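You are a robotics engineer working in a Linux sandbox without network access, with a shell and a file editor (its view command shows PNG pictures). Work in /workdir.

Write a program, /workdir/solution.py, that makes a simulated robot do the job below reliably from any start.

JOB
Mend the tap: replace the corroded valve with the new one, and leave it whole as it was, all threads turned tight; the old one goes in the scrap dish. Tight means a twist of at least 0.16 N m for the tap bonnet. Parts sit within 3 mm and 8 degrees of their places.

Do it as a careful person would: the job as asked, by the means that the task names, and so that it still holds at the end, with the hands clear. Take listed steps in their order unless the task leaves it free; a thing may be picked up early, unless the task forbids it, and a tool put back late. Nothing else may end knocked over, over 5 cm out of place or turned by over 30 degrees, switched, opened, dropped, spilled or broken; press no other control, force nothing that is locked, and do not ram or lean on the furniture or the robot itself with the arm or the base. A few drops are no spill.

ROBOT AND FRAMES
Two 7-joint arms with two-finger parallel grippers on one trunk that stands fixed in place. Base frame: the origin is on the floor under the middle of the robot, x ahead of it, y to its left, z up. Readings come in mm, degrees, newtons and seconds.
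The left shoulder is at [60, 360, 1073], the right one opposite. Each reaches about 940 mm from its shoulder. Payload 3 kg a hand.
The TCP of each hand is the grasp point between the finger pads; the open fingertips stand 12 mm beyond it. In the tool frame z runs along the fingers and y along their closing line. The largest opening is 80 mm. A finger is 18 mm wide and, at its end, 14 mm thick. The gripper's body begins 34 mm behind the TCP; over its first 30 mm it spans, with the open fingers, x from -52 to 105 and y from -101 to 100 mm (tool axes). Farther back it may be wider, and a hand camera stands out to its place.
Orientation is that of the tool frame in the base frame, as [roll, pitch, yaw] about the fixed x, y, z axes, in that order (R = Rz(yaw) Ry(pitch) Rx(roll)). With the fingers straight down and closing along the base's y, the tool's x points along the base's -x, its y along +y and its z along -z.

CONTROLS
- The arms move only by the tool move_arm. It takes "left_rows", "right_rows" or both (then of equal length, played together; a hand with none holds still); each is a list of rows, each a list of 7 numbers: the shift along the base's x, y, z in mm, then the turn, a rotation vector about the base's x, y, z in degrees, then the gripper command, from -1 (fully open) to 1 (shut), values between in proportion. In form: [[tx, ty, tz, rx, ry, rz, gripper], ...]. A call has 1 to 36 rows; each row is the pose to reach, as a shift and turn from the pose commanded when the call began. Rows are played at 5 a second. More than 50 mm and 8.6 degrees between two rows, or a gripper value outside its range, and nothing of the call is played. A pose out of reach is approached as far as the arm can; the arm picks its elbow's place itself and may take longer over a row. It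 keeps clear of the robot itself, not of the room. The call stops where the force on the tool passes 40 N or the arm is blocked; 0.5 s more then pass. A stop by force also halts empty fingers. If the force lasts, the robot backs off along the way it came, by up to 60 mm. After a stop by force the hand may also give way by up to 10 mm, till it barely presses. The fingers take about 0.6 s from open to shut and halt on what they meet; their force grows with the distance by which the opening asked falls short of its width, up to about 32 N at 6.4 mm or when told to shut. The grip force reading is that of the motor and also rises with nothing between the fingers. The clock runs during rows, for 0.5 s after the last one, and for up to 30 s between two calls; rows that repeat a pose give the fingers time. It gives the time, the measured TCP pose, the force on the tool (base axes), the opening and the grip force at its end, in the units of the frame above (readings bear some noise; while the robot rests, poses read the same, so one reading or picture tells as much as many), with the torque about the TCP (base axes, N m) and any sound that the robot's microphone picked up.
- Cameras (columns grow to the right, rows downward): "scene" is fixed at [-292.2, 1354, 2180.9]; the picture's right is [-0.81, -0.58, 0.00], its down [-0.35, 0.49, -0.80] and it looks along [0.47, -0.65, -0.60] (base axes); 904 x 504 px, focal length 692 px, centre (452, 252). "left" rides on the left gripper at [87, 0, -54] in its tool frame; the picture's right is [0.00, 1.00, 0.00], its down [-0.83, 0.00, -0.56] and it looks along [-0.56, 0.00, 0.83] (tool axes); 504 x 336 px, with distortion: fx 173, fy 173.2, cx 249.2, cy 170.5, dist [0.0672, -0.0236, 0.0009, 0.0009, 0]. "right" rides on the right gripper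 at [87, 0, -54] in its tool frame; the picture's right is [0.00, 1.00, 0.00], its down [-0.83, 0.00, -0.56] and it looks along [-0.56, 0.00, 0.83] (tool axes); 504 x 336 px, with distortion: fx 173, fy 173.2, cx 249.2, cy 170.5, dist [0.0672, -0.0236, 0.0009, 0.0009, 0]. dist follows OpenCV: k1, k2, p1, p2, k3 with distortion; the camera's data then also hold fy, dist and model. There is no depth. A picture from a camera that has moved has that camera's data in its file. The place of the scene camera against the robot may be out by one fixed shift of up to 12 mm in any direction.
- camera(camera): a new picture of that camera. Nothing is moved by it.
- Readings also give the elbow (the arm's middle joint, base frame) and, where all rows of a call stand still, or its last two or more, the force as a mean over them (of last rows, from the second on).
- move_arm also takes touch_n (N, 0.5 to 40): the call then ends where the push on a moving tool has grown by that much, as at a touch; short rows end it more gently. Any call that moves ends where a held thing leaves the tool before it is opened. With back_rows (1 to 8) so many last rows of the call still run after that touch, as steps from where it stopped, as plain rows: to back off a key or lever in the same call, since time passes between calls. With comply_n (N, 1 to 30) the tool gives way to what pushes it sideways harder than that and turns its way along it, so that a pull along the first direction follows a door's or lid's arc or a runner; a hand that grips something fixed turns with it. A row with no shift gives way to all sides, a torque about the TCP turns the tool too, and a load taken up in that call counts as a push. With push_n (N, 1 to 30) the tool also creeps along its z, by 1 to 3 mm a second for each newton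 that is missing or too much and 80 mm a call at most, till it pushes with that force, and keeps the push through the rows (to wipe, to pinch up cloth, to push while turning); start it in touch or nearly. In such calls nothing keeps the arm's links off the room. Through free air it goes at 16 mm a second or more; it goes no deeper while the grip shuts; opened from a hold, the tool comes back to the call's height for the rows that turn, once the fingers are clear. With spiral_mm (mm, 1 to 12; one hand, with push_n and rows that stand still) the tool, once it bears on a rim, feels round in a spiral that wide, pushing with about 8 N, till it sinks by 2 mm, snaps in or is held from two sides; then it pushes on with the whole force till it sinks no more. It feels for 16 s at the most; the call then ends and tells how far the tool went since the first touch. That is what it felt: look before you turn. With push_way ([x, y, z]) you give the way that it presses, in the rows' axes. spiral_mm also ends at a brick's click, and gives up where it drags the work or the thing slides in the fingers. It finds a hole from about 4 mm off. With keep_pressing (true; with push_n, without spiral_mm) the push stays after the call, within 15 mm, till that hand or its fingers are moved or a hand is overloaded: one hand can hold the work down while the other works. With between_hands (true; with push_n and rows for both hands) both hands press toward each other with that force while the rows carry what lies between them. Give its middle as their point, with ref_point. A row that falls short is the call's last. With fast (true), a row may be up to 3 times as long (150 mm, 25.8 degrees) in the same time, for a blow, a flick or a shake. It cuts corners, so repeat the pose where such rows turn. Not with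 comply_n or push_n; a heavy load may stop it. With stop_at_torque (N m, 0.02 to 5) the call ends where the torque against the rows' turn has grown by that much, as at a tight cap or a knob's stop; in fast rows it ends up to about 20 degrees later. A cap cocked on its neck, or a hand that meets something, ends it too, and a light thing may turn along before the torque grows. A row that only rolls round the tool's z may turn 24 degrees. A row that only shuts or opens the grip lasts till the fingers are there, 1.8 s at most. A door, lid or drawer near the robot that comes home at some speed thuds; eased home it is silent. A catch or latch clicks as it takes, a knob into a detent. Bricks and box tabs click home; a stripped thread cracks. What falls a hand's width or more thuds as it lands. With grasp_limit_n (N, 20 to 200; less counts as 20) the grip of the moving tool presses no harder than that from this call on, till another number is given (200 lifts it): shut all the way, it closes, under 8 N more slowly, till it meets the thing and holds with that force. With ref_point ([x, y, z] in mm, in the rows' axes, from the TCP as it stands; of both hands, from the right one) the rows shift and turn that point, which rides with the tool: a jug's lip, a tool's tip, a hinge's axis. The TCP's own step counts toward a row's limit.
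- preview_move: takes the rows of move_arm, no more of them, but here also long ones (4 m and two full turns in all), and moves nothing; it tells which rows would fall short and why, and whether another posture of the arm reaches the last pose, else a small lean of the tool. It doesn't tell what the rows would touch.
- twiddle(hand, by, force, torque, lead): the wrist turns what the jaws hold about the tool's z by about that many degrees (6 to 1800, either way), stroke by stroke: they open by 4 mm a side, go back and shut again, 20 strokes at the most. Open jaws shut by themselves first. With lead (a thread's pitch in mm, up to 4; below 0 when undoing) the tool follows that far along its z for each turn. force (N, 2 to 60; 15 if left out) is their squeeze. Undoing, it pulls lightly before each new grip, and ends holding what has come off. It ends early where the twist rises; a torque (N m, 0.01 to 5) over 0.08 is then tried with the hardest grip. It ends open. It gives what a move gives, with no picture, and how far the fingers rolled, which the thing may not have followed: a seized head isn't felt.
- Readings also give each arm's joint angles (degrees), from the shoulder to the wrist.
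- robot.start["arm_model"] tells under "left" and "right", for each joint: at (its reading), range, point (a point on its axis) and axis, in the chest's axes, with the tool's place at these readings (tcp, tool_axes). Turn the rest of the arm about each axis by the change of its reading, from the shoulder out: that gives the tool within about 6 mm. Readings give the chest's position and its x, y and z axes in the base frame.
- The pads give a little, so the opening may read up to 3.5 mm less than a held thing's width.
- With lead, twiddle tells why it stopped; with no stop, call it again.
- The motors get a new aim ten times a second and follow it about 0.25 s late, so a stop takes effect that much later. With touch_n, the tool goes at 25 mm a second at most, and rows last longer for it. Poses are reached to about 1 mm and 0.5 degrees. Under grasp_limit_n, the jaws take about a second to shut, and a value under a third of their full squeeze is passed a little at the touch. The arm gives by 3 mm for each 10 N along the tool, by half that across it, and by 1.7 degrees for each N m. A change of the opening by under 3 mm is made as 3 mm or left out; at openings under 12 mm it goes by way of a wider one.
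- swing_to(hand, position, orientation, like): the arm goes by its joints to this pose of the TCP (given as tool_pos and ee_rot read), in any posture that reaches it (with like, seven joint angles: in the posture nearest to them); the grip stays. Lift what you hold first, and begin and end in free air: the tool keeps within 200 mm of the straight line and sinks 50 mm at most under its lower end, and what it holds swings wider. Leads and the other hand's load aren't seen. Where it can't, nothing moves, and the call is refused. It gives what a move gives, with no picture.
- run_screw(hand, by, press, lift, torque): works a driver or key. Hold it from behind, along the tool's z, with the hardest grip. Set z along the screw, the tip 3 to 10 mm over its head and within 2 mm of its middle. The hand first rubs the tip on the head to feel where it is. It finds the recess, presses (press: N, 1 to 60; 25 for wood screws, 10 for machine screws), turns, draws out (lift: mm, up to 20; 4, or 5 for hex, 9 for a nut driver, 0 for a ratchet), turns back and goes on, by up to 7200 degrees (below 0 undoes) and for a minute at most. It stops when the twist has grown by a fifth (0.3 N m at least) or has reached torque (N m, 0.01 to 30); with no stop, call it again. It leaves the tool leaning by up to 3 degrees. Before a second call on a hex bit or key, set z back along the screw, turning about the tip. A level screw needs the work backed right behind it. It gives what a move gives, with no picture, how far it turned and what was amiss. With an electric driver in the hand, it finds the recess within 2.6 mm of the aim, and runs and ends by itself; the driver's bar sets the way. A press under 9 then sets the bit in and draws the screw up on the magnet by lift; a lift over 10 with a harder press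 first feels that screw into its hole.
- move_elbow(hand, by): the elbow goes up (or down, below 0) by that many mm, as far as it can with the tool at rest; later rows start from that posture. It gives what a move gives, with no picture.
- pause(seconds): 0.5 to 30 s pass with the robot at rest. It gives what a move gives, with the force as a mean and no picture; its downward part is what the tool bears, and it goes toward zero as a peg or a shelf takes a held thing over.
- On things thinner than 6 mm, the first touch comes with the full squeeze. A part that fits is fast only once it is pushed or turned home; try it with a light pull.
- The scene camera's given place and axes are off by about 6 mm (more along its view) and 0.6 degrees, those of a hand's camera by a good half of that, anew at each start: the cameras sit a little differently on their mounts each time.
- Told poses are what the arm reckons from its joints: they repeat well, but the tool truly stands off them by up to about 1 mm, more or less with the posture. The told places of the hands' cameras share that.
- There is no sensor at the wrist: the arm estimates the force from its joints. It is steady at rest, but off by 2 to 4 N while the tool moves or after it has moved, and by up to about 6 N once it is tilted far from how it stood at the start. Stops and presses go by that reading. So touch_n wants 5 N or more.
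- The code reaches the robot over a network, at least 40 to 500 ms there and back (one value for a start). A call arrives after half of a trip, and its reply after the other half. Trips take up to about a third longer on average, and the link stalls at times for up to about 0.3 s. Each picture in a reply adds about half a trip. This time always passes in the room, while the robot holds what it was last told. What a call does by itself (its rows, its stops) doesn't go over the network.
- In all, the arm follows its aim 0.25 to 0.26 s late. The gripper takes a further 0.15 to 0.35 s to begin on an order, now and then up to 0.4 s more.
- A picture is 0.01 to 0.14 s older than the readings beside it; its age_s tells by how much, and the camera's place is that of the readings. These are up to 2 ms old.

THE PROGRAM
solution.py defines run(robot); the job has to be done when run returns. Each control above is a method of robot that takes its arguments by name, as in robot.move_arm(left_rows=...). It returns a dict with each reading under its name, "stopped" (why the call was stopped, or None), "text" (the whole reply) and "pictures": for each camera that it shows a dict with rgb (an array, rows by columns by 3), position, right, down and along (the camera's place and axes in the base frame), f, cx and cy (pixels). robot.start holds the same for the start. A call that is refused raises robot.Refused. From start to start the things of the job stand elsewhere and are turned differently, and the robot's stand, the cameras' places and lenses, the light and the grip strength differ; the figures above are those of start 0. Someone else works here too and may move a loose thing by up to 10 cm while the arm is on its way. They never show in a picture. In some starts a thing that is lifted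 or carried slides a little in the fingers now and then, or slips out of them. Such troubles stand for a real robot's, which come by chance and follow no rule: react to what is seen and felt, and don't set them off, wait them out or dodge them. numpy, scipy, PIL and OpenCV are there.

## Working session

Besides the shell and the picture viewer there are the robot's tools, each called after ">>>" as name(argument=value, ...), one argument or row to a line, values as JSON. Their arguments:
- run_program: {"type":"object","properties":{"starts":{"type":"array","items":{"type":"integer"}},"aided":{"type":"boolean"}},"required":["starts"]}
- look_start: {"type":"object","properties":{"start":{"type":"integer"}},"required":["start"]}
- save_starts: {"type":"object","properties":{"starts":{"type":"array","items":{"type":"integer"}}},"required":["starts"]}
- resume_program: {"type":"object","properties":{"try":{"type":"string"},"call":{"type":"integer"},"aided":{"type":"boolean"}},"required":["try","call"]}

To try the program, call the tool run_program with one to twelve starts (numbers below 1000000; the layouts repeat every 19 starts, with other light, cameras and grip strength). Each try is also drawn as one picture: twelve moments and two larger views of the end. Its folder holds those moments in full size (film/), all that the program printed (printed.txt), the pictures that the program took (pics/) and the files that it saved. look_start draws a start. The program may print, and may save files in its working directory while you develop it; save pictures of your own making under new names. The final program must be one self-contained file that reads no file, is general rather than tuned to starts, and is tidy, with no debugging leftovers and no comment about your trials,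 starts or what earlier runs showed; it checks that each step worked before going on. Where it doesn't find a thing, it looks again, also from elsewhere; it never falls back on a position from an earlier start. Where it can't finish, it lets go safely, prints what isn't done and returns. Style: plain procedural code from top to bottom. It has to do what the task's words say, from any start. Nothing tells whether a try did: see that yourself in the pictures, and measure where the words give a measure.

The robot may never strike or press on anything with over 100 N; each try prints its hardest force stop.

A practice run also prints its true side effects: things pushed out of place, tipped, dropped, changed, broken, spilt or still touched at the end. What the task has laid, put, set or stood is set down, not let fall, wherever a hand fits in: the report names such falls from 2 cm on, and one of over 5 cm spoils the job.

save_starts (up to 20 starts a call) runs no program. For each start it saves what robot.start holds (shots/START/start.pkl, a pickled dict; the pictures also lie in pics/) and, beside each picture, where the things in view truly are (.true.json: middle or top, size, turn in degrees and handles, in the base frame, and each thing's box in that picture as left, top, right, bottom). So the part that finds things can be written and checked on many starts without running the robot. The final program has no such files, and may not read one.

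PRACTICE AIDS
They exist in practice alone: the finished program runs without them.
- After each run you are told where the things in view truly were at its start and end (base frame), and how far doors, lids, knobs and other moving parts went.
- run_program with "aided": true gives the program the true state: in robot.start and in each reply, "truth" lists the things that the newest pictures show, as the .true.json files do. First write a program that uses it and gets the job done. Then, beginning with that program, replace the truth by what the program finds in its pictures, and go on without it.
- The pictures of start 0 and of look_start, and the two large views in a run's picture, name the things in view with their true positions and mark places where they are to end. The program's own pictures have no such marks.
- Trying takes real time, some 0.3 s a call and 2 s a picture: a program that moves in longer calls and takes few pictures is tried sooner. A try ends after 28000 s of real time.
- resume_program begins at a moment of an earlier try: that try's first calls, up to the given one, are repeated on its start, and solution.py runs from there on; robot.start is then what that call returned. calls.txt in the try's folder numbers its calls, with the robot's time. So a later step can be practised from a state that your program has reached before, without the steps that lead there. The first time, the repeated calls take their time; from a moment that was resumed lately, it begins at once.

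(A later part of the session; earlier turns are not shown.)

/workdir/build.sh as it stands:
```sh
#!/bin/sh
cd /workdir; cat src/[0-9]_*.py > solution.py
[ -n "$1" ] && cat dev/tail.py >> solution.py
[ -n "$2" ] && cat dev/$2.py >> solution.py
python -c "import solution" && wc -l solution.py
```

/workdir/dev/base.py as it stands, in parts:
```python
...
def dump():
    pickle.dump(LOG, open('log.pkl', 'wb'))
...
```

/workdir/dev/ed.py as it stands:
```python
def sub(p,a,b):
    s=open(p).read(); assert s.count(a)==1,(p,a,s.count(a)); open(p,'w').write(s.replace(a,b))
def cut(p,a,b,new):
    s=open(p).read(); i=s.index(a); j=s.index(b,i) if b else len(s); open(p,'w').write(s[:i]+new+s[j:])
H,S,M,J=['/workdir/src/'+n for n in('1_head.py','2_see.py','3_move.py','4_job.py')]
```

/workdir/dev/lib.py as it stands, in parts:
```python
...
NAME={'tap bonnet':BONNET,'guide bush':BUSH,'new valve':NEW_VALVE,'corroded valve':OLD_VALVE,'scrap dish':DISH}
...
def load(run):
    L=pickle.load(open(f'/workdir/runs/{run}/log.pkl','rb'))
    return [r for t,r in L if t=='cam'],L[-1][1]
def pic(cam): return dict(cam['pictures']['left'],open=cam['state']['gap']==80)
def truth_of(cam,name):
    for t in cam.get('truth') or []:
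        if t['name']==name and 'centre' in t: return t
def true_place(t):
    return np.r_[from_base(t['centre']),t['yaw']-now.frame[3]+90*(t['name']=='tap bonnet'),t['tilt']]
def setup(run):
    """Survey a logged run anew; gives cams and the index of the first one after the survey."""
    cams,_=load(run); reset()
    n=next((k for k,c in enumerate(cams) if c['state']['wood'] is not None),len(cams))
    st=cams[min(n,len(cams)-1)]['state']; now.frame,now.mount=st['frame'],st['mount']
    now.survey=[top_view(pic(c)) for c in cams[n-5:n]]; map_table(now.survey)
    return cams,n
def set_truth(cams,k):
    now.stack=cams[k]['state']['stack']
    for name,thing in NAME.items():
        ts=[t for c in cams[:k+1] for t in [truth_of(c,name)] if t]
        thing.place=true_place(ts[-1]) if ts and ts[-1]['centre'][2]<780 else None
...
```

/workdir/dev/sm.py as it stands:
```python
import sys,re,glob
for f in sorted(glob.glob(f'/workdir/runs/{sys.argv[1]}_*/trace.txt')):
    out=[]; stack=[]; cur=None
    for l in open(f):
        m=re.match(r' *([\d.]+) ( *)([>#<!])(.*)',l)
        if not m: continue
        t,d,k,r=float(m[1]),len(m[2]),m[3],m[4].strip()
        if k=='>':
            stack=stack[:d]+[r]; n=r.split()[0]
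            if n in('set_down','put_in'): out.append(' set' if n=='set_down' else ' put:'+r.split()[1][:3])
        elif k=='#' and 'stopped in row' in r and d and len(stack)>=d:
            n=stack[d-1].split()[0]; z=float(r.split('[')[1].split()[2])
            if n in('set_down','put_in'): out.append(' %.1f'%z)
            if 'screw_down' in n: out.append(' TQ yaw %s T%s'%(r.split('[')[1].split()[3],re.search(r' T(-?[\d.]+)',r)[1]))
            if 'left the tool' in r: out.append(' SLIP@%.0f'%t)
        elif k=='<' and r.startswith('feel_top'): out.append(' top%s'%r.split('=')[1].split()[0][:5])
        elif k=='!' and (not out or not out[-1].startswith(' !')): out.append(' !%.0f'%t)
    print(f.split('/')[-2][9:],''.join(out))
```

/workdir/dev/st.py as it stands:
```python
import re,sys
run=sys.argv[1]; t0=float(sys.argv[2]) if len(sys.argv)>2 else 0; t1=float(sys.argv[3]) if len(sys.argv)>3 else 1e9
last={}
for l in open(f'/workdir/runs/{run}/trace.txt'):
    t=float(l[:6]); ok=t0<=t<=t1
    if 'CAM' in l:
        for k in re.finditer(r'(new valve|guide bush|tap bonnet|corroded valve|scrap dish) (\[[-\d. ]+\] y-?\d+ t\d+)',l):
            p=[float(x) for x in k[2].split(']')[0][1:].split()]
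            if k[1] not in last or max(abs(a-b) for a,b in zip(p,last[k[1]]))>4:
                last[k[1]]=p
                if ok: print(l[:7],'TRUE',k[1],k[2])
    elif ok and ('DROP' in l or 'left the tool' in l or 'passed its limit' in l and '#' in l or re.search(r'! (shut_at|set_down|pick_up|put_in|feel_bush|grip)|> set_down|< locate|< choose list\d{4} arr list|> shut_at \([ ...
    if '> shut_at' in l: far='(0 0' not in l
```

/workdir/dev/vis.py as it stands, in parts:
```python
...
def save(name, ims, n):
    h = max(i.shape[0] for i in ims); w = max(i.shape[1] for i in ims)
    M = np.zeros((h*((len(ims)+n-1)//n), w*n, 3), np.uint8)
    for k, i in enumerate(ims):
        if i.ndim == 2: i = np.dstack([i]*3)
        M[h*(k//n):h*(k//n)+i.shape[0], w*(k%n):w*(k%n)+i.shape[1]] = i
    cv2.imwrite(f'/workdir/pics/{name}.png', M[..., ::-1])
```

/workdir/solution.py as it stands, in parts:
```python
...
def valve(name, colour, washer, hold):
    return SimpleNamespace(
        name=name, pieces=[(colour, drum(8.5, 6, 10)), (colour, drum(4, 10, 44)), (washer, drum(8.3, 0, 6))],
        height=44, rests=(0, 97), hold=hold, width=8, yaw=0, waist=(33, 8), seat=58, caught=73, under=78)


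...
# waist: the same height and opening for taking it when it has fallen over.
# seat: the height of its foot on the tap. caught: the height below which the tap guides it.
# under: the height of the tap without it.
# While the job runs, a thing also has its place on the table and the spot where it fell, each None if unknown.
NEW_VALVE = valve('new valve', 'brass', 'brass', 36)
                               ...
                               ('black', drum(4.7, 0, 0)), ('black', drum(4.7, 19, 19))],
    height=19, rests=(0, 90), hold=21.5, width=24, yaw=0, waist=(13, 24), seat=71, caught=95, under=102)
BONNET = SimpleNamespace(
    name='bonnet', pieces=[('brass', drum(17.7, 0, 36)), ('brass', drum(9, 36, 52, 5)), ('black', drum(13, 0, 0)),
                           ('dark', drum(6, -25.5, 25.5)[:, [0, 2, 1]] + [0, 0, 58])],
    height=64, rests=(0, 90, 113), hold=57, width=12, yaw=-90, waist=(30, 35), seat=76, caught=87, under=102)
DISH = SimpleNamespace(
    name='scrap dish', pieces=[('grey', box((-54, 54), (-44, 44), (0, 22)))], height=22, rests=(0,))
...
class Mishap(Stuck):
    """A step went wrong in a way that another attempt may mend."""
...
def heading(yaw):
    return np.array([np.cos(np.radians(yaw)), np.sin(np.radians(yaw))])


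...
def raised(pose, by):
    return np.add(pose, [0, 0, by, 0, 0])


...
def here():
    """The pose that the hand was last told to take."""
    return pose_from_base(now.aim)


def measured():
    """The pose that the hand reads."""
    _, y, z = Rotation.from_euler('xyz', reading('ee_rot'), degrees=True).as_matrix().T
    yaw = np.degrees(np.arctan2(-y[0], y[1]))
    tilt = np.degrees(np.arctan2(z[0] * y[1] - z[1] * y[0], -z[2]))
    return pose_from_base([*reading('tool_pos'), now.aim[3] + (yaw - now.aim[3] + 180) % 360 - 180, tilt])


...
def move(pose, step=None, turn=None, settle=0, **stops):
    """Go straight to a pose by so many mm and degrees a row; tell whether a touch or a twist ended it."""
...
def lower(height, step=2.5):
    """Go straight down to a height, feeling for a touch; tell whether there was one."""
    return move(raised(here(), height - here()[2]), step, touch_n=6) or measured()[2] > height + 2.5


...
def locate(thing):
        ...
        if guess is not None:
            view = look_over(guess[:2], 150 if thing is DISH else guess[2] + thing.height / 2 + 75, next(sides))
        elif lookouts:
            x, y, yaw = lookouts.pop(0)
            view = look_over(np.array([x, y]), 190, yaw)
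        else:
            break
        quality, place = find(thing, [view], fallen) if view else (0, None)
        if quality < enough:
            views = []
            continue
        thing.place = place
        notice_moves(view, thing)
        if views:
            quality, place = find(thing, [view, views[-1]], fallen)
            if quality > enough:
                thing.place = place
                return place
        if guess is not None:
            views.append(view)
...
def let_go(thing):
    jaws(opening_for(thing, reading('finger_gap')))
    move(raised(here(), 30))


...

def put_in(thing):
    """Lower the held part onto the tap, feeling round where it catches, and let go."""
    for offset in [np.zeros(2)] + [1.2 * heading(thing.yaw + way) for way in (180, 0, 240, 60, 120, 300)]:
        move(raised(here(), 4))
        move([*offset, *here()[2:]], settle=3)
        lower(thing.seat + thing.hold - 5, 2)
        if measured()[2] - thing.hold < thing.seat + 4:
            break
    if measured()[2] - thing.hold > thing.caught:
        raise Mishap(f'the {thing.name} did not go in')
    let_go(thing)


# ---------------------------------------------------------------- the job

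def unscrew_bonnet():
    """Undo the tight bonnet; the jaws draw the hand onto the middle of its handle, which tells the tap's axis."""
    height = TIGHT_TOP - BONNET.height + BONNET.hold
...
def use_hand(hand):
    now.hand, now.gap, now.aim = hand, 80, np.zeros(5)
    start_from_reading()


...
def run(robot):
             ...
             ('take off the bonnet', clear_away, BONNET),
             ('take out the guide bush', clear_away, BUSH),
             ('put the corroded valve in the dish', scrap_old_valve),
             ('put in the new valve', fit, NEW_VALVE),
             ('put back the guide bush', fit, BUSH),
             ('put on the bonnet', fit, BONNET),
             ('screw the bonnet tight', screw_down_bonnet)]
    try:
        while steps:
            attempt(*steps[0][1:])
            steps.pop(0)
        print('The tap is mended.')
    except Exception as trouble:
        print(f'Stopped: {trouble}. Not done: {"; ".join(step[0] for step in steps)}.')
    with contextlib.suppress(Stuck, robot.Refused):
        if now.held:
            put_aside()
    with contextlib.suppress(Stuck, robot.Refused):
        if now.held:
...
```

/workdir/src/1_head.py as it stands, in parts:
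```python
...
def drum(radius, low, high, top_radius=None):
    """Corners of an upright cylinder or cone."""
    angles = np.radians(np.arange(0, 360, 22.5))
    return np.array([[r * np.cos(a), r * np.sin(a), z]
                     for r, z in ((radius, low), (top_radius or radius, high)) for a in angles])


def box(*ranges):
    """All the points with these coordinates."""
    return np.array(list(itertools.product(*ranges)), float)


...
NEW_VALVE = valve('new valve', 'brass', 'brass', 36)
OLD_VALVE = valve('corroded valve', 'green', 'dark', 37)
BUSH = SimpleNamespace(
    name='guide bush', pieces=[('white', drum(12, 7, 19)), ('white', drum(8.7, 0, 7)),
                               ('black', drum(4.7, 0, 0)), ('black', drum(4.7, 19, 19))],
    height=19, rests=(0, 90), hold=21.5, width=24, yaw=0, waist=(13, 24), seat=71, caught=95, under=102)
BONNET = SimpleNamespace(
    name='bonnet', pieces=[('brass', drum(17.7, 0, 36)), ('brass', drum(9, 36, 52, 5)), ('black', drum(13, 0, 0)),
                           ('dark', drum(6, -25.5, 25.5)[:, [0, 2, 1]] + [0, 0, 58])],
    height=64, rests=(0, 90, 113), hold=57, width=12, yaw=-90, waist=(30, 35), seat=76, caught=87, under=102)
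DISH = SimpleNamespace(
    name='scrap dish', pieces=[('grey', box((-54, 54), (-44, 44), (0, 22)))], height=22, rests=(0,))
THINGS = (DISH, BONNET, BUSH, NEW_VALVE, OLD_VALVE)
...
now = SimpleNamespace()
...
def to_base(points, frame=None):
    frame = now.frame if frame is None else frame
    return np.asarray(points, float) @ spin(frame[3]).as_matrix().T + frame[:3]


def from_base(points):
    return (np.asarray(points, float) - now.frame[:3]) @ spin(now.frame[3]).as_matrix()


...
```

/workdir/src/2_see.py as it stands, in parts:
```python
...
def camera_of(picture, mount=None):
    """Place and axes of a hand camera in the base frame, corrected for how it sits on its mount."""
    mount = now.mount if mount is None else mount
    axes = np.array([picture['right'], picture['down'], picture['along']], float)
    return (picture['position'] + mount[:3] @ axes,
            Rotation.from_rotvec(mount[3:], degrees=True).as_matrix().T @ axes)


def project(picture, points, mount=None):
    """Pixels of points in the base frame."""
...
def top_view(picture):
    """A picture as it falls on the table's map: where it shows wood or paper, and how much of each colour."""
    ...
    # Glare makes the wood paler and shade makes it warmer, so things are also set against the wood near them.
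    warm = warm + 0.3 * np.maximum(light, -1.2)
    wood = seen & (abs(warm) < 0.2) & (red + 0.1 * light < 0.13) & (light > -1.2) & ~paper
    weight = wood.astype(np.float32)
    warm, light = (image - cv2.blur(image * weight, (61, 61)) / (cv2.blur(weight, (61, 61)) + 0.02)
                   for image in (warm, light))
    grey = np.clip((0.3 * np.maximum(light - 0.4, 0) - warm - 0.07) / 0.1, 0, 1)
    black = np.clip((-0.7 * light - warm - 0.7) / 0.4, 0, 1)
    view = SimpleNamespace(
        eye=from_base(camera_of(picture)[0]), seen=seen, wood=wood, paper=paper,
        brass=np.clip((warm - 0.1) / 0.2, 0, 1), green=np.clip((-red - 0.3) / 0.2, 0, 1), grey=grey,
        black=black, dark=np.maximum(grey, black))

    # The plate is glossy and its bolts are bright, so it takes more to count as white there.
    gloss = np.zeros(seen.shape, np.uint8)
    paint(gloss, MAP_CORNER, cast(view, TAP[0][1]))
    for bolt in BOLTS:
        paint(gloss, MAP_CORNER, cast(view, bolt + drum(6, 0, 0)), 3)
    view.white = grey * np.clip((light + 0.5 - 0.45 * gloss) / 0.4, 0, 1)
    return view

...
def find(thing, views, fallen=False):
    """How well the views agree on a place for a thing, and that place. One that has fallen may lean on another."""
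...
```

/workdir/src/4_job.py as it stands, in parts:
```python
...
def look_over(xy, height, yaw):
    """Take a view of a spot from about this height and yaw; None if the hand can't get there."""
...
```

```bash
cd /workdir && python dev/pi.py 22 "guide bush" bonnet | cut -c1-150; grep -A12 '> put_in new valve' runs/022_start117/trace.txt | cut -c1-130 | head -24
```

```text
== new valve 102 25
== guide bush 76 20
022_102 23.2 | 99.5/g23.2 -> 97.40
022_114 23.0 | 102.7/g21.4 -> 97.40
022_116 23.2 | 99.3/g23.2 -> 97.20
022_116 23.2 | 99.7/g23.2 -> 96.90
023_123 23.1 23.1 23.1 | 99.2/g23.1 99.3/g23.1 92.6/g23.0 -> 89.70
025_0 22.9 22.9 22.9 | 99.5/g22.9 99.6/g22.9 99.6/g22.9 99.6/g22.9 99.5/g22.9 92.6/g22.9 -> 90.00
025_5 23.1 23.1 23.1 | 99.2/g23.1 99.5/g23.1 92.3/g23.1 -> 89.80
026_15 23.0 23.0 23.0 | 99.3/g23.0 92.3/g23.0 -> 89.70
026_8 22.7 22.7 22.7 | 99.6/g22.7 99.5/g22.7 92.7/g22.7 -> 90.00
027_18 21.6 21.6 21.6 | 95.9/g21.4 -> 90.00
030_4 22.9 22.9 22.9 22.9 | 99.4/g22.9 92.3/g22.9 -> 89.90
031_10 23.2 23.2 23.2 23.2 | 99.3/g23.2 92.4/g23.2 -> 90.20
031_12 23.2 23.2 23.2 23.2 | 99.4/g23.2 92.4/g23.2 -> 89.60
032_1 23.1 23.1 22.6 22.4 | 92.5/g22.4 -> 89.60
032_9 22.6 22.6 22.6 22.6 | 99.1/g22.6 92.0/g22.6 -> 89.50
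033_206 22.9 22.9 22.9 22.9 | 100.6/g22.9 99.8/g22.9 99.6/g22.9 92.8/g22.9 -> 89.90
035_211 23.0 23.0 23.0 23.0 | 99.6/g23.0 99.6/g23.0 92.7/g23.0 -> 89.90
035_213 23.3 24.0 23.3 23.3 | 92.4/g23.3 -> 89.80
035_217 22.9 22.9 22.9 22.1 | 99.7/g22.1 99.4/g22.1 99.6/g22.1 99.6/g22.1 92.5/g22.1 -> 90.00
035_221 23.0 23.0 23.0 23.0 | 98.9/g23.0 99.0/g23.0 92.0/g23.0 -> 90.10
== bonnet 75 9
022_118 11.6 | 141.4/g11.6 -> 140.0
023_116 12.7 12.0 12.0 | 134.4/g12.0 -> 140.3
025_4 11.9 11.9 11.9 | 135.6/g11.6 -> 140.2
026_10 12.6 11.8 11.8 | 135.9/g11.8 -> 140.1
026_8 11.9 11.9 11.9 | 135.6/g11.6 -> 140.2
029_6 11.9 11.9 11.5 | 142.0/g11.5 142.4/g11.5 144.2/g11.5 142.1/g11.5 142.4/g11.5 142.6/g11.5 144.7/g11.5 !
030_123 12.2 11.7 11.7 11.7 | 138.4/g11.7 138.8/g11.7 140.8/g11.7 140.8/g11.7 140.6/g11.7 138.5/g11.7 140.3/g11.7 -> 140.1
030_5 11.9 11.9 11.6 11.6 | 137.3/g11.6 137.6/g11.6 139.6/g11.6 138.0/g11.6 138.4/g11.6 138.1/g11.6 140.0/g11.6 -> 140.0
033_203 12.1 12.1 11.7 | 138.9/g11.7 138.9/g11.7 140.6/g11.7 138.9/g11.7 139.1/g11.7 139.2/g11.7 141.2/g11.7 -> 140.5
 300.4   > put_in new valve
 301.8    #194 [-61.4 -198.3 128.0 0.1 0.0] e g0.0 F[-0.7 0.7 -1.6] T-0.01 stopped in row 4 (left hand): the held thing left the t
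 301.8   ! put_in Mishap('the new valve slipped out of the fingers')
 301.8  ! fit Mishap('the new valve slipped out of the fingers')
 301.8  > draw_back 30
 303.1   #195 [-61.4 -198.1 127.9 0.1 0.0] e[-0.4 -0.0 -0.1] g22.0 F[-1.7 -0.6 -1.0] T0.03  
 304.0   #196 [-61.1 -198.1 158.3 0.2 0.0] e[-0.1 -0.0 0.3] g22.0 F[-0.6 -0.7 -0.8] T0.04  
 304.0  > fit new valve
 304.0   > over_seat new valve
 304.0    > feel_top 124 98 0
 305.9     #197 [-1.0 -0.4 158.0 0.0 0.0] e[-1.0 -0.4 0.0] g22.0 F[-0.9 -1.8 -0.7] T0.14  
 306.8     #198 [-0.4 -0.0 140.7 0.1 0.0] e[-0.4 0.0 -0.3] g22.0 F[-0.8 -0.2 0.6] T0.08  
 307.9     #199 [-0.4 0.1 140.7 0.1 0.0] e[-0.4 0.1 -0.3] g0.0 F[-0.8 -0.2 1.2] T0.12  
--
 340.0   > put_in new valve
 341.3    #226 [-64.7 -209.2 106.9 0.2 -0.2] e g0.0 F[-2.4 0.8 -0.8] T0.05 stopped in row 4 (left hand): the held thing left the t
 341.3   ! put_in Mishap('the new valve slipped out of the fingers')
 341.3  ! fit Mishap('the new valve slipped out of the fingers')
 341.3  > draw_back 30
 342.4   #227 [-64.5 -209.4 107.3 0.2 -0.2] e[-0.2 0.3 0.4] g22.0 F[-2.5 0.4 -0.8] T0.06  
 343.3   #228 [-64.8 -209.7 136.9 0.1 -0.2] e[-0.5 -0.0 0.0] g22.0 F[-1.3 -0.2 -1.4] T0.04  
 343.3  > fit new valve
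 343.3   > over_seat new valve
 343.3    > feel_top 124 98 0
```

```bash
cd /workdir/dev && cat > v4.py <<'E'
from lib import *
def rod(r,y0,y1,z): return drum(r,y0,y1)[:,[0,2,1]]+[0,0,z]
P=[rod(7.5,-72,-15,55), drum(7.5,28,55)+[0,-68,0], rod(10,15,102,55), rod(15,20,32,55), drum(18,40,68), drum(15,68,78), box((-25,25),(45,80),(11,73))]
run='035_start219'; cams,n=setup(run); ims=[]
for k in (20,21,24,25,26,22):
    p=pic(cams[k]); c=project(p,to_base(np.array([0,0,45.])))
    s=6 if k in(24,25,26) else 4
    M=np.array([[s,0,250-s*c[0]],[0,s,200-s*c[1]]]); im=cv2.warpAffine(p['rgb'],M,(500,400),flags=cv2.INTER_CUBIC)
    im=np.ascontiguousarray((255*(im/255)**.7).astype(np.uint8))
    for q in P:
        px=project(p,to_base(q))*s+M[:,2]
        cv2.polylines(im,[cv2.convexHull(px.astype(np.int32))],True,(0,255,255),1)
    ims.append(im)
save('a',ims,3)
E
python v4.py
```

```text
(no output)
```

View /workdir/pics/a.png

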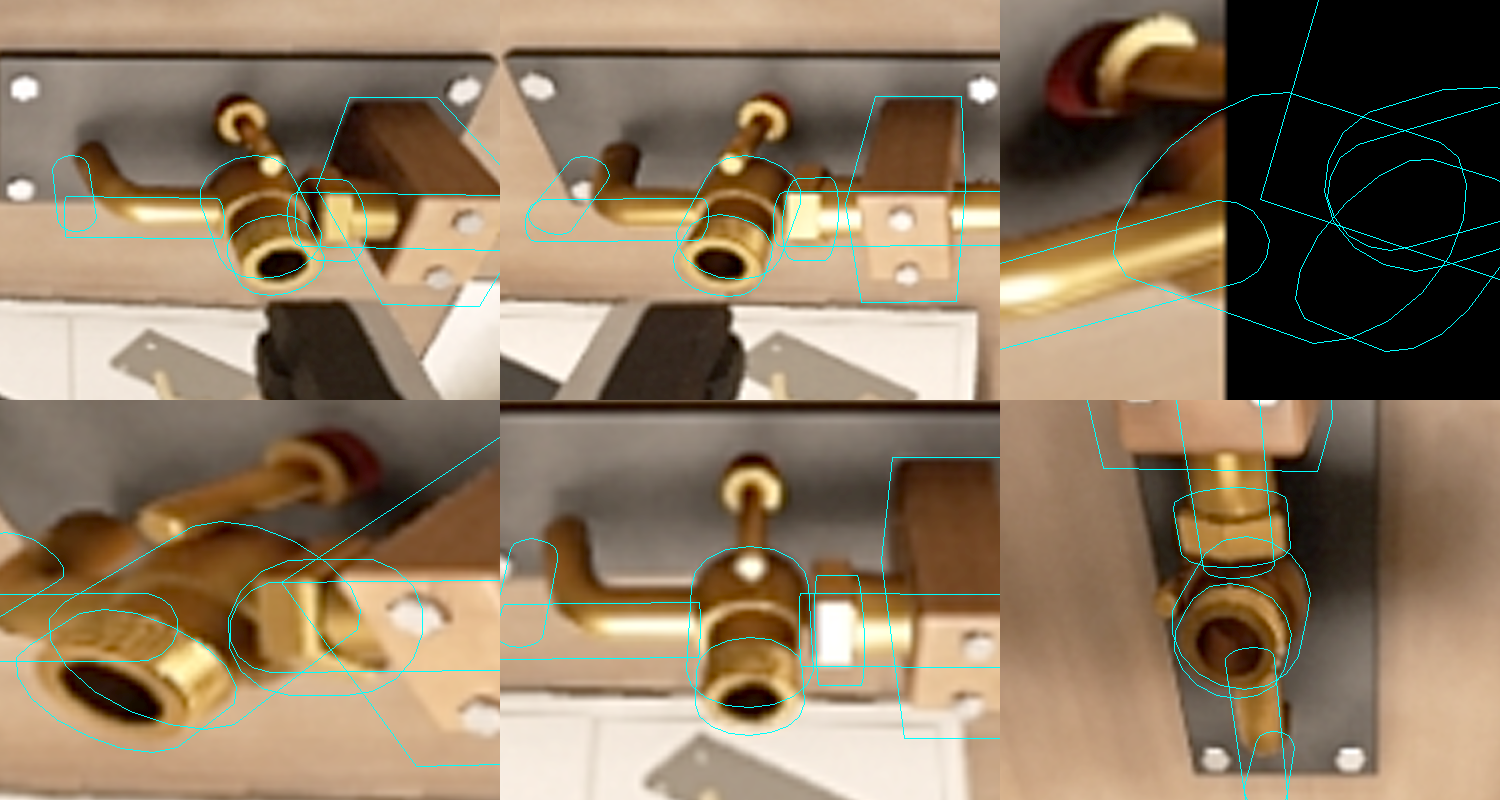

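```bash
cd /workdir/dev && sed -i 's/^P=.*/P=[rod(7,-64,0,50), drum(7,25,50)+[0,-58,0], rod(10,0,102,50), rod(16,20,32,50), drum(18,38,64), drum(15,64,78), box((-23,23),(46,78),(11,71))]/; s/for k in (20,21,24,25,26,22)/for k in (20,21,17,18,26,22)/; s/k in(24,25,26)/k in(26,)/' v4.py && python v4.py
```

```text
(no output)
```

View /workdir/pics/a.png

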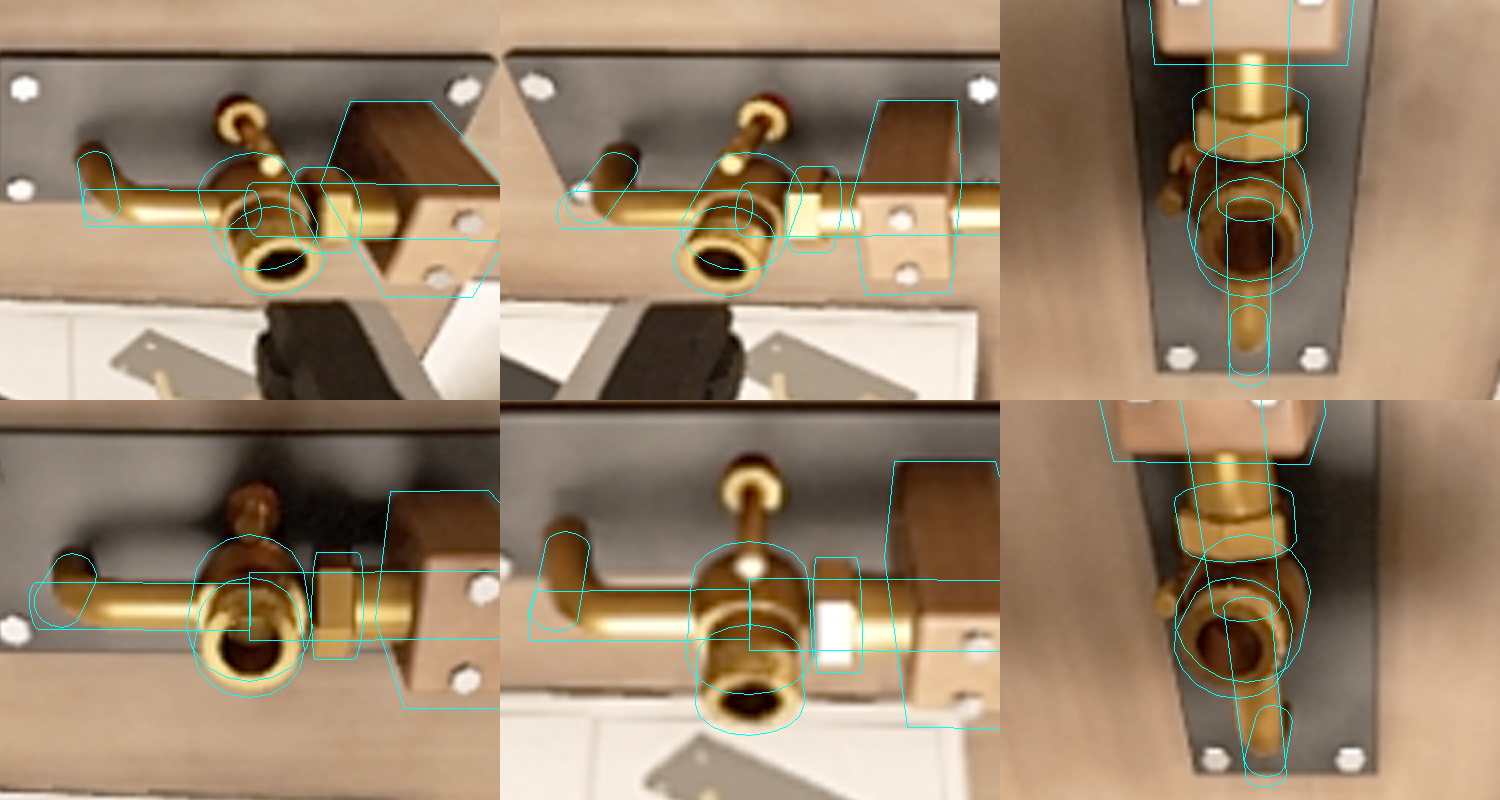

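```bash
cd /workdir && cp -r src dev/src_v6 && cd dev && cat > ev.py <<'E'
import sys,glob,pickle,time
src,out,part=sys.argv[1],sys.argv[2],int(sys.argv[3])
from lib import *
exec(''.join(open(f).read() for f in sorted(glob.glob(src+'/[0-9]_*.py'))))
NAME.update({'tap bonnet':BONNET,'guide bush':BUSH,'new valve':NEW_VALVE,'corroded valve':OLD_VALVE,'scrap dish':DISH})
import lib
for k in ('now','THINGS','top_view','map_table','from_base'): setattr(lib,k,globals()[k])
runs=[r.split('/')[-1] for r in sorted(glob.glob('/workdir/runs/02[5689]_*')+glob.glob('/workdir/runs/03[012]_*'))][part::2]
res={}
for run in runs:
    try: cams,n=setup(run)
    except Exception as e: print(run,e); continue
    import re
    T=open(f'/workdir/runs/{run}/trace.txt').read()
    for k,name,fallen in re.findall(r'CAM(\d+)[^\n]*\n[^\n]*look_over[^\n]*\n *[\d.]+ +< find (new valve|bonnet) \(view\) (True|False)',T):
        k=int(k); nm='tap bonnet' if name=='bonnet' else name; t=truth_of(cams[k],nm)
        set_truth(cams,k); thing=NAME[nm]; thing.place=None
        q,p=find(thing,[top_view(pic(cams[k]))],fallen=='True')
        tp=true_place(t) if t else None
        res[run,k]=(name,fallen,q,p,tp)
pickle.dump(res,open(f'/tmp/{out}{part}.pkl','wb'))
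E
(time (python ev.py src_v6 old 0 & python ev.py src_v6 old 1; wait)) 2>&1 | tail -5
python - <<'E'
from ed import *
sub(H,"""def box(*ranges):""","""def rod(radius, start, end, height):
    \"\"\"Corners of a cylinder that lies along y.\"\"\"
    return drum(radius, start, end)[:, [0, 2, 1]] + [0, 0, height]


def box(*ranges):""")
sub(H,"('dark', drum(6, -25.5, 25.5)[:, [0, 2, 1]] + [0, 0, 58])","('dark', rod(6, -25.5, 25.5, 58))")
cut(H,"TAP = [","BOLTS =","""# The tap's plate, wooden block, body, pipe, nut and spout.
TAP = [('grey', box((-38, 38), (-96, 96), (0, 11))), ('brass', box((-25, 25), (45, 80), (11, 73))),
       ('brass', drum(18, 38, 78)), ('brass', rod(10, 0, 102, 50)), ('brass', rod(16, 20, 32, 50)),
       ('brass', rod(7, -62, 0, 50)), ('brass', drum(7, 20, 50) + [0, -58, 0])]
""")
sub(S,"""    view = SimpleNamespace(
        eye=from_base(camera_of(picture)[0]), seen=seen, wood=wood, paper=paper,
        brass=np.clip((warm - 0.1) / 0.2, 0, 1), green=np.clip((-red - 0.3) / 0.2, 0, 1), grey=grey,
        black=black, dark=np.maximum(grey, black))
""","""
    # Flat brass may mirror a lamp, so small bright patches that touch brass count as brass too.
    brass = np.clip((warm - 0.1) / 0.2, 0, 1)
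    glint = np.clip((ndimage.white_tophat(np.maximum(light, 0), 19) - 0.1) / 0.1, 0, 1)
    brass = np.maximum(brass, glint * ndimage.maximum_filter(brass, 15))
    view = SimpleNamespace(
        eye=from_base(camera_of(picture)[0]), seen=seen, wood=wood, paper=paper, brass=brass,
        green=np.clip((-red - 0.3) / 0.2, 0, 1), grey=grey, black=black, dark=np.maximum(grey, black))
""")
E
(time (python ev.py ../src new 0 & python ev.py ../src new 1; wait)) 2>&1 | tail -5
cat > evc.py <<'E'
import pickle,sys,numpy as np
def L(n): return {**pickle.load(open(f'/tmp/{n}0.pkl','rb')),**pickle.load(open(f'/tmp/{n}1.pkl','rb'))}
A,B=L(sys.argv[1]),L(sys.argv[2])
def err(r): return 999 if r[3] is None or r[4] is None else np.linalg.norm((r[3]-r[4])[:2])
for name in('new valve','bonnet'):
  for tag,R in(('old',A),('new',B)):
    rs=[r for r in R.values() if r[0]==name]
    ok=[r for r in rs if r[2]>.55 and err(r)<15]; fp=[r for r in rs if r[2]>.55 and err(r)>=15]
    print(name,tag,len(rs),'ok',len(ok),'false',len(fp),'q10/50 %.2f %.2f'%tuple(np.percentile([r[2] for r in ok],[10,50])),'err50/90 %.1f %.1f'%tuple(np.percentile([err(r) for r in ok],[50,90])))
for k in A:
    a,b=A[k],B[k]; ga,gb=[(r[2]>.55)*(1 if err(r)<15 else -1) for r in(a,b)]
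    if ga!=gb: print(k,a[0],a[1],'%.2f e%.0f -> %.2f e%.0f'%(a[2],err(a),b[2],err(b)),None if a[4] is None else a[4].round(), None if b[3] is None else b[3].round())
E
python evc.py old new | cut -c1-170
```

```text
028_start3 [Errno 2] No such file or directory: '/workdir/runs/028_start3/log.pkl'

real	1m29.837s
user	2m52.595s
sys	0m2.588s
028_start3 [Errno 2] No such file or directory: '/workdir/runs/028_start3/log.pkl'

real	1m33.558s
user	3m2.758s
sys	0m2.570s
new valve old 481 ok 413 false 25 q10/50 0.76 0.86 err50/90 1.0 2.8
new valve new 481 ok 414 false 25 q10/50 0.78 0.88 err50/90 1.0 2.6
bonnet old 283 ok 242 false 3 q10/50 0.78 0.90 err50/90 0.9 2.2
bonnet new 283 ok 242 false 4 q10/50 0.80 0.90 err50/90 1.0 2.2
('025_start1', 16) new valve True 0.54 e23 -> 0.88 e4 [-66. -69.   7. 135.  97.] [-65. -64.  15.  43.  97.]
('025_start5', 44) bonnet True 0.46 e128 -> 0.61 e135 [-71. 225.  17.  22. 113.] [ -6. 107.  19.  94.   7.]
('031_start15', 16) new valve True 0.61 e3 -> 0.66 e28 [-76.  19.   6.  59.  97.] [-54.  36.  76.  57.  25.]
('032_start8', 20) new valve True 0.74 e16 -> 0.82 e2 [-45. -11.  12. 121.  81.] [-47. -12.  15.  32.  97.]
```

```bash
cd /workdir/dev && python - <<'E'
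from lib import *
for run,ks,fallen in(('035_start212',range(15,34),False),('035_start219',range(17,27),True)):
    cams,n=setup(run); out=[]; V={}
    for k in ks:
        now.stack=cams[k]['state']['stack']
        for t in THINGS: t.place=cams[k]['state']['places'][t.name]
        V[k]=top_view(pic(cams[k])); q,p=find(NEW_VALVE,[V[k]],fallen)
        out.append('%d:%.2f %s'%(k,q,'' if p is None else p.round().astype(int).tolist()))
    print(run,'; '.join(out))
print(find(NEW_VALVE,[V[20],V[21]],True),find(NEW_VALVE,[V[26],V[21]],True))
E
```

```text
035_start212 15:0.80 [-145, -36, 22, 0, 0]; 16:0.77 [-145, -35, 22, 0, 0]; 17:0.90 [-145, -35, 22, 0, 0]; 18:0.81 [-145, -36, 22, 0, 0]; 19:0.71 [-145, -36, 22, 0, 0]; 20:0.74 [-145, -36, 22, 0, 0]; 21:0.88 [-145, -35, 22, 0, 0]; 22:0.83 [-145, -36, 22, 0, 0]; 23:0.57 [-143, -36, 22, 0, 0]; 24:0.91 [-145, -35, 22, 0, 0]; 25:0.69 [-144, -35, 22, 0, 0]; 26:0.80 [-145, -36, 22, 0, 0]; 27:0.92 [-145, -35, 22, 0, 0]; 28:0.89 [-145, -36, 22, 0, 0]; 29:0.79 [-145, -36, 22, 0, 0]; 30:0.16 [-136, -273, 22, 0, 0]; 31:0.90 [-144, -34, 22, 0, 0]; 32:0.84 [-145, -36, 22, 0, 0]; 33:0.22 [-143, -37, 22, 0, 0]
035_start219 17:0.48 [-26, -5, 14, 79, 38]; 18:0.76 [-23, 1, 29, 189, 13]; 19:0.58 [-20, 4, 18, 178, 8]; 20:0.79 [-51, -19, 61, 210, 46]; 21:0.79 [-54, 23, 64, 149, 45]; 22:0.16 [-31, -11, 19, 52, 32]; 23:0.48 [-17, -7, 23, 276, 34]; 24:0.75 [-41, -47, 60, 241, 51]; 25:0.87 [-9, -22, 7, 286, 97]; 26:0.85 [-46, 1, 47, 179, 37]
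(np.float64(0.6939699345449121), array([-22.54862225,   0.94333958,  30.08215928, 180.45586738,
        22.52529454])) (np.float64(0.6982582095044774), array([-21.88036674,   2.26276907,  22.03456176, 167.78864543,
        42.59243984]))
```

```bash
cd /workdir/dev && python - <<'E'
from ed import *
sub(J,"""        if quality < enough:
            views = []
            continue
""","""        if quality < enough:
            continue
""")
cut(J,"def put_in(thing):","# ---------------------------------------------------------------- the job",'''def put_in(thing):
    """Lower the held part onto the tap, feeling round where it snags, and let go if it is in.

    A touch at any other height means that it has slid in the fingers or missed the tap."""
    for offset in [np.zeros(2)] + [1.2 * heading(thing.yaw + way) for way in (180, 0, 240, 60, 120, 300)]:
        move(raised(here(), 4))
        move([*offset, *here()[2:]], settle=3)
        lower(thing.seat + thing.hold - 5, 2)
        foot = measured()[2] - thing.hold
        if not thing.snags[0] < foot < thing.snags[1]:
            break
    if not thing.seat - 3 < foot < thing.caught:
        raise Mishap(f'the {thing.name} did not go in')
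    let_go(thing)


''')
sub(H,"""        height=44, rests=(0, 97), hold=hold, width=8, yaw=0, waist=(33, 8), seat=58, caught=73, under=78)""",
"""        height=44, rests=(0, 97), hold=hold, width=8, yaw=0, waist=(33, 8),
        seat=58, caught=62, snags=(74, 81), under=78)""")
sub(H,"""waist=(13, 24), seat=71, caught=95, under=102)""","""waist=(13, 24),
    seat=71, caught=95, snags=(75, 105), under=102)""")
sub(H,"""waist=(30, 35), seat=76, caught=87, under=102)""","""waist=(30, 35),
    seat=76, caught=87, snags=(80, 105), under=102)""")
sub(H,"""# seat: the height of its foot on the tap. caught: the height below which the tap guides it.
# under: the height of the tap without it.
""","""# seat: the height of its foot on the tap. caught: the height below which it is safe to let go.
# snags: the heights between which it may catch on an edge. under: the height of the tap without it.
""")
E
cat > mkres.py <<'E'
"""mkres.py RUN CAM STEP 'python set-up' : a dev build that goes on from a logged state."""
import sys,pickle,zlib,base64,numpy as np,os
run,k,step,extra=sys.argv[1],int(sys.argv[2]),int(sys.argv[3]),sys.argv[4]
L=pickle.load(open(f'/workdir/runs/{run}/log.pkl','rb')); cams=[r for t,r in L if t=='cam']; maps=L[-1][1]
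st=dict(cams[k]['state'],wall=maps['wall'],table=maps['table'],floor=maps['floor'],inland=np.round(maps['inland']).astype(np.uint8))
def plain(v): return v.tolist() if isinstance(v,(np.ndarray,np.generic)) else {a:plain(b) for a,b in v.items()} if isinstance(v,dict) else v
blob=base64.b64encode(zlib.compress(pickle.dumps(plain(st)),9)).decode()
os.system('cd /workdir; ./build.sh dev')
s=open('/workdir/solution.py').read()
s=s.replace("    try:\n        while steps:\n",f"    _restore(); steps = steps[{step}:]\n    try:\n        while steps:\n")
s+=f'''
def _restore():
    import zlib, base64
    st = _pickle.loads(zlib.decompress(base64.b64decode({blob!r})))
    for a, b in st.items():
        if a != 'places': setattr(now, a, np.array(b) if isinstance(b, list) else b)
    for t in THINGS: t.place = None if st['places'][t.name] is None else np.array(st['places'][t.name])
    use_hand('left'); now.gap = 79
    {extra}
'''
open('/workdir/solution.py','w').write(s); print(len(s))
E
python mkres.py 035_start219 17 6 "NEW_VALVE.fell_at = np.zeros(2)"
```

```text
1235 solution.py
81978
```

>>> resume_program(
  try="035_start219",
  call=247,
  aided=true,
)

```text
start 219: the program ran to its end; ended at 813 s after 273 calls; force stops 0; side effects: none; picture: runs/036_start219/film.png
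truly, at the start (base frame, mm): new valve middle [733.0, 13.0, 762.0], turned 146.0 degrees; tap bonnet middle [680.0, 190.0, 842.0], turned -90.0 degrees; scrap top [710.0, -80.0, 744.0], turned -90.0 degrees; scrap dish middle [710.0, -80.0, 751.0], turned -90.0 degrees
truly, at the end (base frame, mm): guide bush middle [680.0, 190.0, 820.0], turned -118.0 degrees; tap bonnet middle [680.0, 190.0, 842.0], turned -91.0 degrees; corroded valve middle [709.0, -80.0, 766.0], turned -114.0 degrees; scrap top [710.0, -80.0, 744.0], turned -90.0 degrees; tap leaflet middle [886.0, 58.0, 873.0], turned -93.0 degrees; scrap dish middle [710.0, -80.0, 751.0], turned -90.0 degrees; siphon leaflet middle [871.0, 540.0, 873.0], turned 90.0 degrees
Mishap: the new valve slipped out of the fingers.
The tap is mended.
```

```bash
cd /workdir && python dev/st.py 036_start219 | cut -c1-160 | head -30; python dev/sm.py 036; grep -E 'CAM' runs/036_start219/trace.txt | cut -c1-120 | head -12
```

```text
 388.1  TRUE new valve [-19.8 0.1 30.9] y-134 t10
 388.1  TRUE tap bonnet [-44.6 315.1 31.9] y-90 t0
 388.1  TRUE corroded valve [29.0 -269.9 25.9] y-114 t0
 388.1  TRUE scrap dish [30.0 -269.9 10.9] y-90 t0
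 391.7  TRUE guide bush [-69.7 165.1 8.9] y-90 t0
 400.8 < locate = [-22.1 0.6 26.5 190.5 17.6] (4.1s)
 400.8 > shut_at (-30.75 -0.06 43.81 0 10.00) 30.00
 413.0 < shut_at = 8.60 (0.0s)
 414.5 > set_down [-81.4 -186.2 40.8 0.0 10.0]
 421.3 #34 [-75.4 -164.8 133.5 -0.2 10.0] e g0.0 F[0.2 1.0 -1.0] T-0.08 stopped in row 8 (left hand): the held thing lef
 421.3 ! set_down Mishap('the new valve slipped out of the fingers')
 439.6  TRUE new valve [-51.9 -164.9 6.9] y171 t97
 450.5 < locate = [-53.7 -163.6 7.0 270.5 97.0] (2.3s)
 450.5 > shut_at (-53.57 -177.99 15.99 -89.45 -35.00) 30.00
 461.8 < shut_at = 8.30 (0.0s)
 463.2 > set_down [-72.9 -185.0 39.4 0.0 43.2]
 483.2  TRUE new valve [-74.9 -185.8 21.9] y-44 t0
 487.6 < locate = [-75.6 -184.8 22.0 0.0 0.0] (1.2s)
 487.6 > shut_at (-75.65 -184.82 36 -90.00 0) 30
 497.6 < shut_at = 8.60 (0.0s)
 497.6 > shut_at (-75.65 -184.82 36 0.00 0) 30
 502.0 < shut_at = 8.60 (0.0s)
 528.2  TRUE new valve [0.2 -0.9 79.9] y-44 t0
 528.2  TRUE guide bush [26.3 191.1 8.9] y-91 t0
 533.6 < locate = [26.7 191.4 9.5 0.0 0.0] (1.0s)
 533.6 > shut_at (26.68 191.43 18.50 30 0.00) 46.00
 546.0 < shut_at = 23.10 (0.0s)
 547.4 > set_down [-70.0 165.0 18.5 0.0 0.0]
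 566.5  TRUE guide bush [-69.7 165.1 8.9] y-120 t0
 571.0 < locate = [-70.6 166.0 9.5 0.0 0.0] (1.2s)
219  set 133.5 SLIP@421 !421 set 38.3 put:new 93.5 top101.9 set 18.2 top18.90 put:gui 92.5 top89.90 put:bon 134.6 top140.0 TQ yaw -91.5 T0.12 TQ yaw -92.3 T0.35 TQ yaw -91.6 T0.33 top133.9
 388.1      #10 CAM0 new valve [-19.8 0.1 30.9] y-134 t10; tap bonnet [-44.6 315.1 31.9] y-90 t0; corroded valve [29.0 -
 391.7      #14 CAM1 new valve [-19.8 0.1 30.9] y-134 t10; guide bush [-69.7 165.1 8.9] y-90 t0; tap bonnet [-44.6 315.1
 395.8      #18 CAM2 new valve [-19.8 0.1 30.9] y-134 t10; guide bush [-69.7 165.1 8.9] y-90 t0; tap bonnet [-44.6 315.1
 400.8      #22 CAM3 new valve [-19.8 0.1 30.9] y-134 t10; tap bonnet [-44.6 315.1 31.9] y-90 t0; corroded valve [29.0 -
 439.6      #47 CAM4 new valve [-51.9 -164.9 6.9] y171 t97; tap bonnet [-44.6 315.1 31.9] y-90 t0; corroded valve [29.0 
 446.1      #51 CAM5 new valve [-51.9 -164.9 6.9] y171 t97; guide bush [-69.7 165.1 8.9] y-90 t0; tap bonnet [-44.6 315.
 450.5      #55 CAM6 new valve [-51.9 -164.9 6.9] y171 t97; tap bonnet [-44.6 315.1 31.9] y-90 t0; corroded valve [29.0 
 483.2      #76 CAM7 new valve [-74.9 -185.8 21.9] y-44 t0; guide bush [-69.7 165.1 8.9] y-90 t0; tap bonnet [-44.6 315.
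 487.6      #80 CAM8 new valve [-74.9 -185.8 21.9] y-44 t0; tap bonnet [-44.6 315.1 31.9] y-90 t0; corroded valve [29.0 
 528.2      #108 CAM9 new valve [0.2 -0.9 79.9] y-44 t0; guide bush [26.3 191.1 8.9] y-91 t0; tap bonnet [-44.6 315.1 31
 533.6      #113 CAM10 new valve [0.2 -0.9 79.9] y-44 t0; guide bush [26.3 191.1 8.9] y-91 t0; tap bonnet [-44.6 315.1 3
 566.5      #135 CAM11 new valve [0.2 -0.9 79.9] y-44 t0; guide bush [-69.7 165.1 8.9] y-120 t0; tap bonnet [-44.6 315.1
```

```bash
cd /workdir && ./build.sh dev
```

```text
1235 solution.py
```

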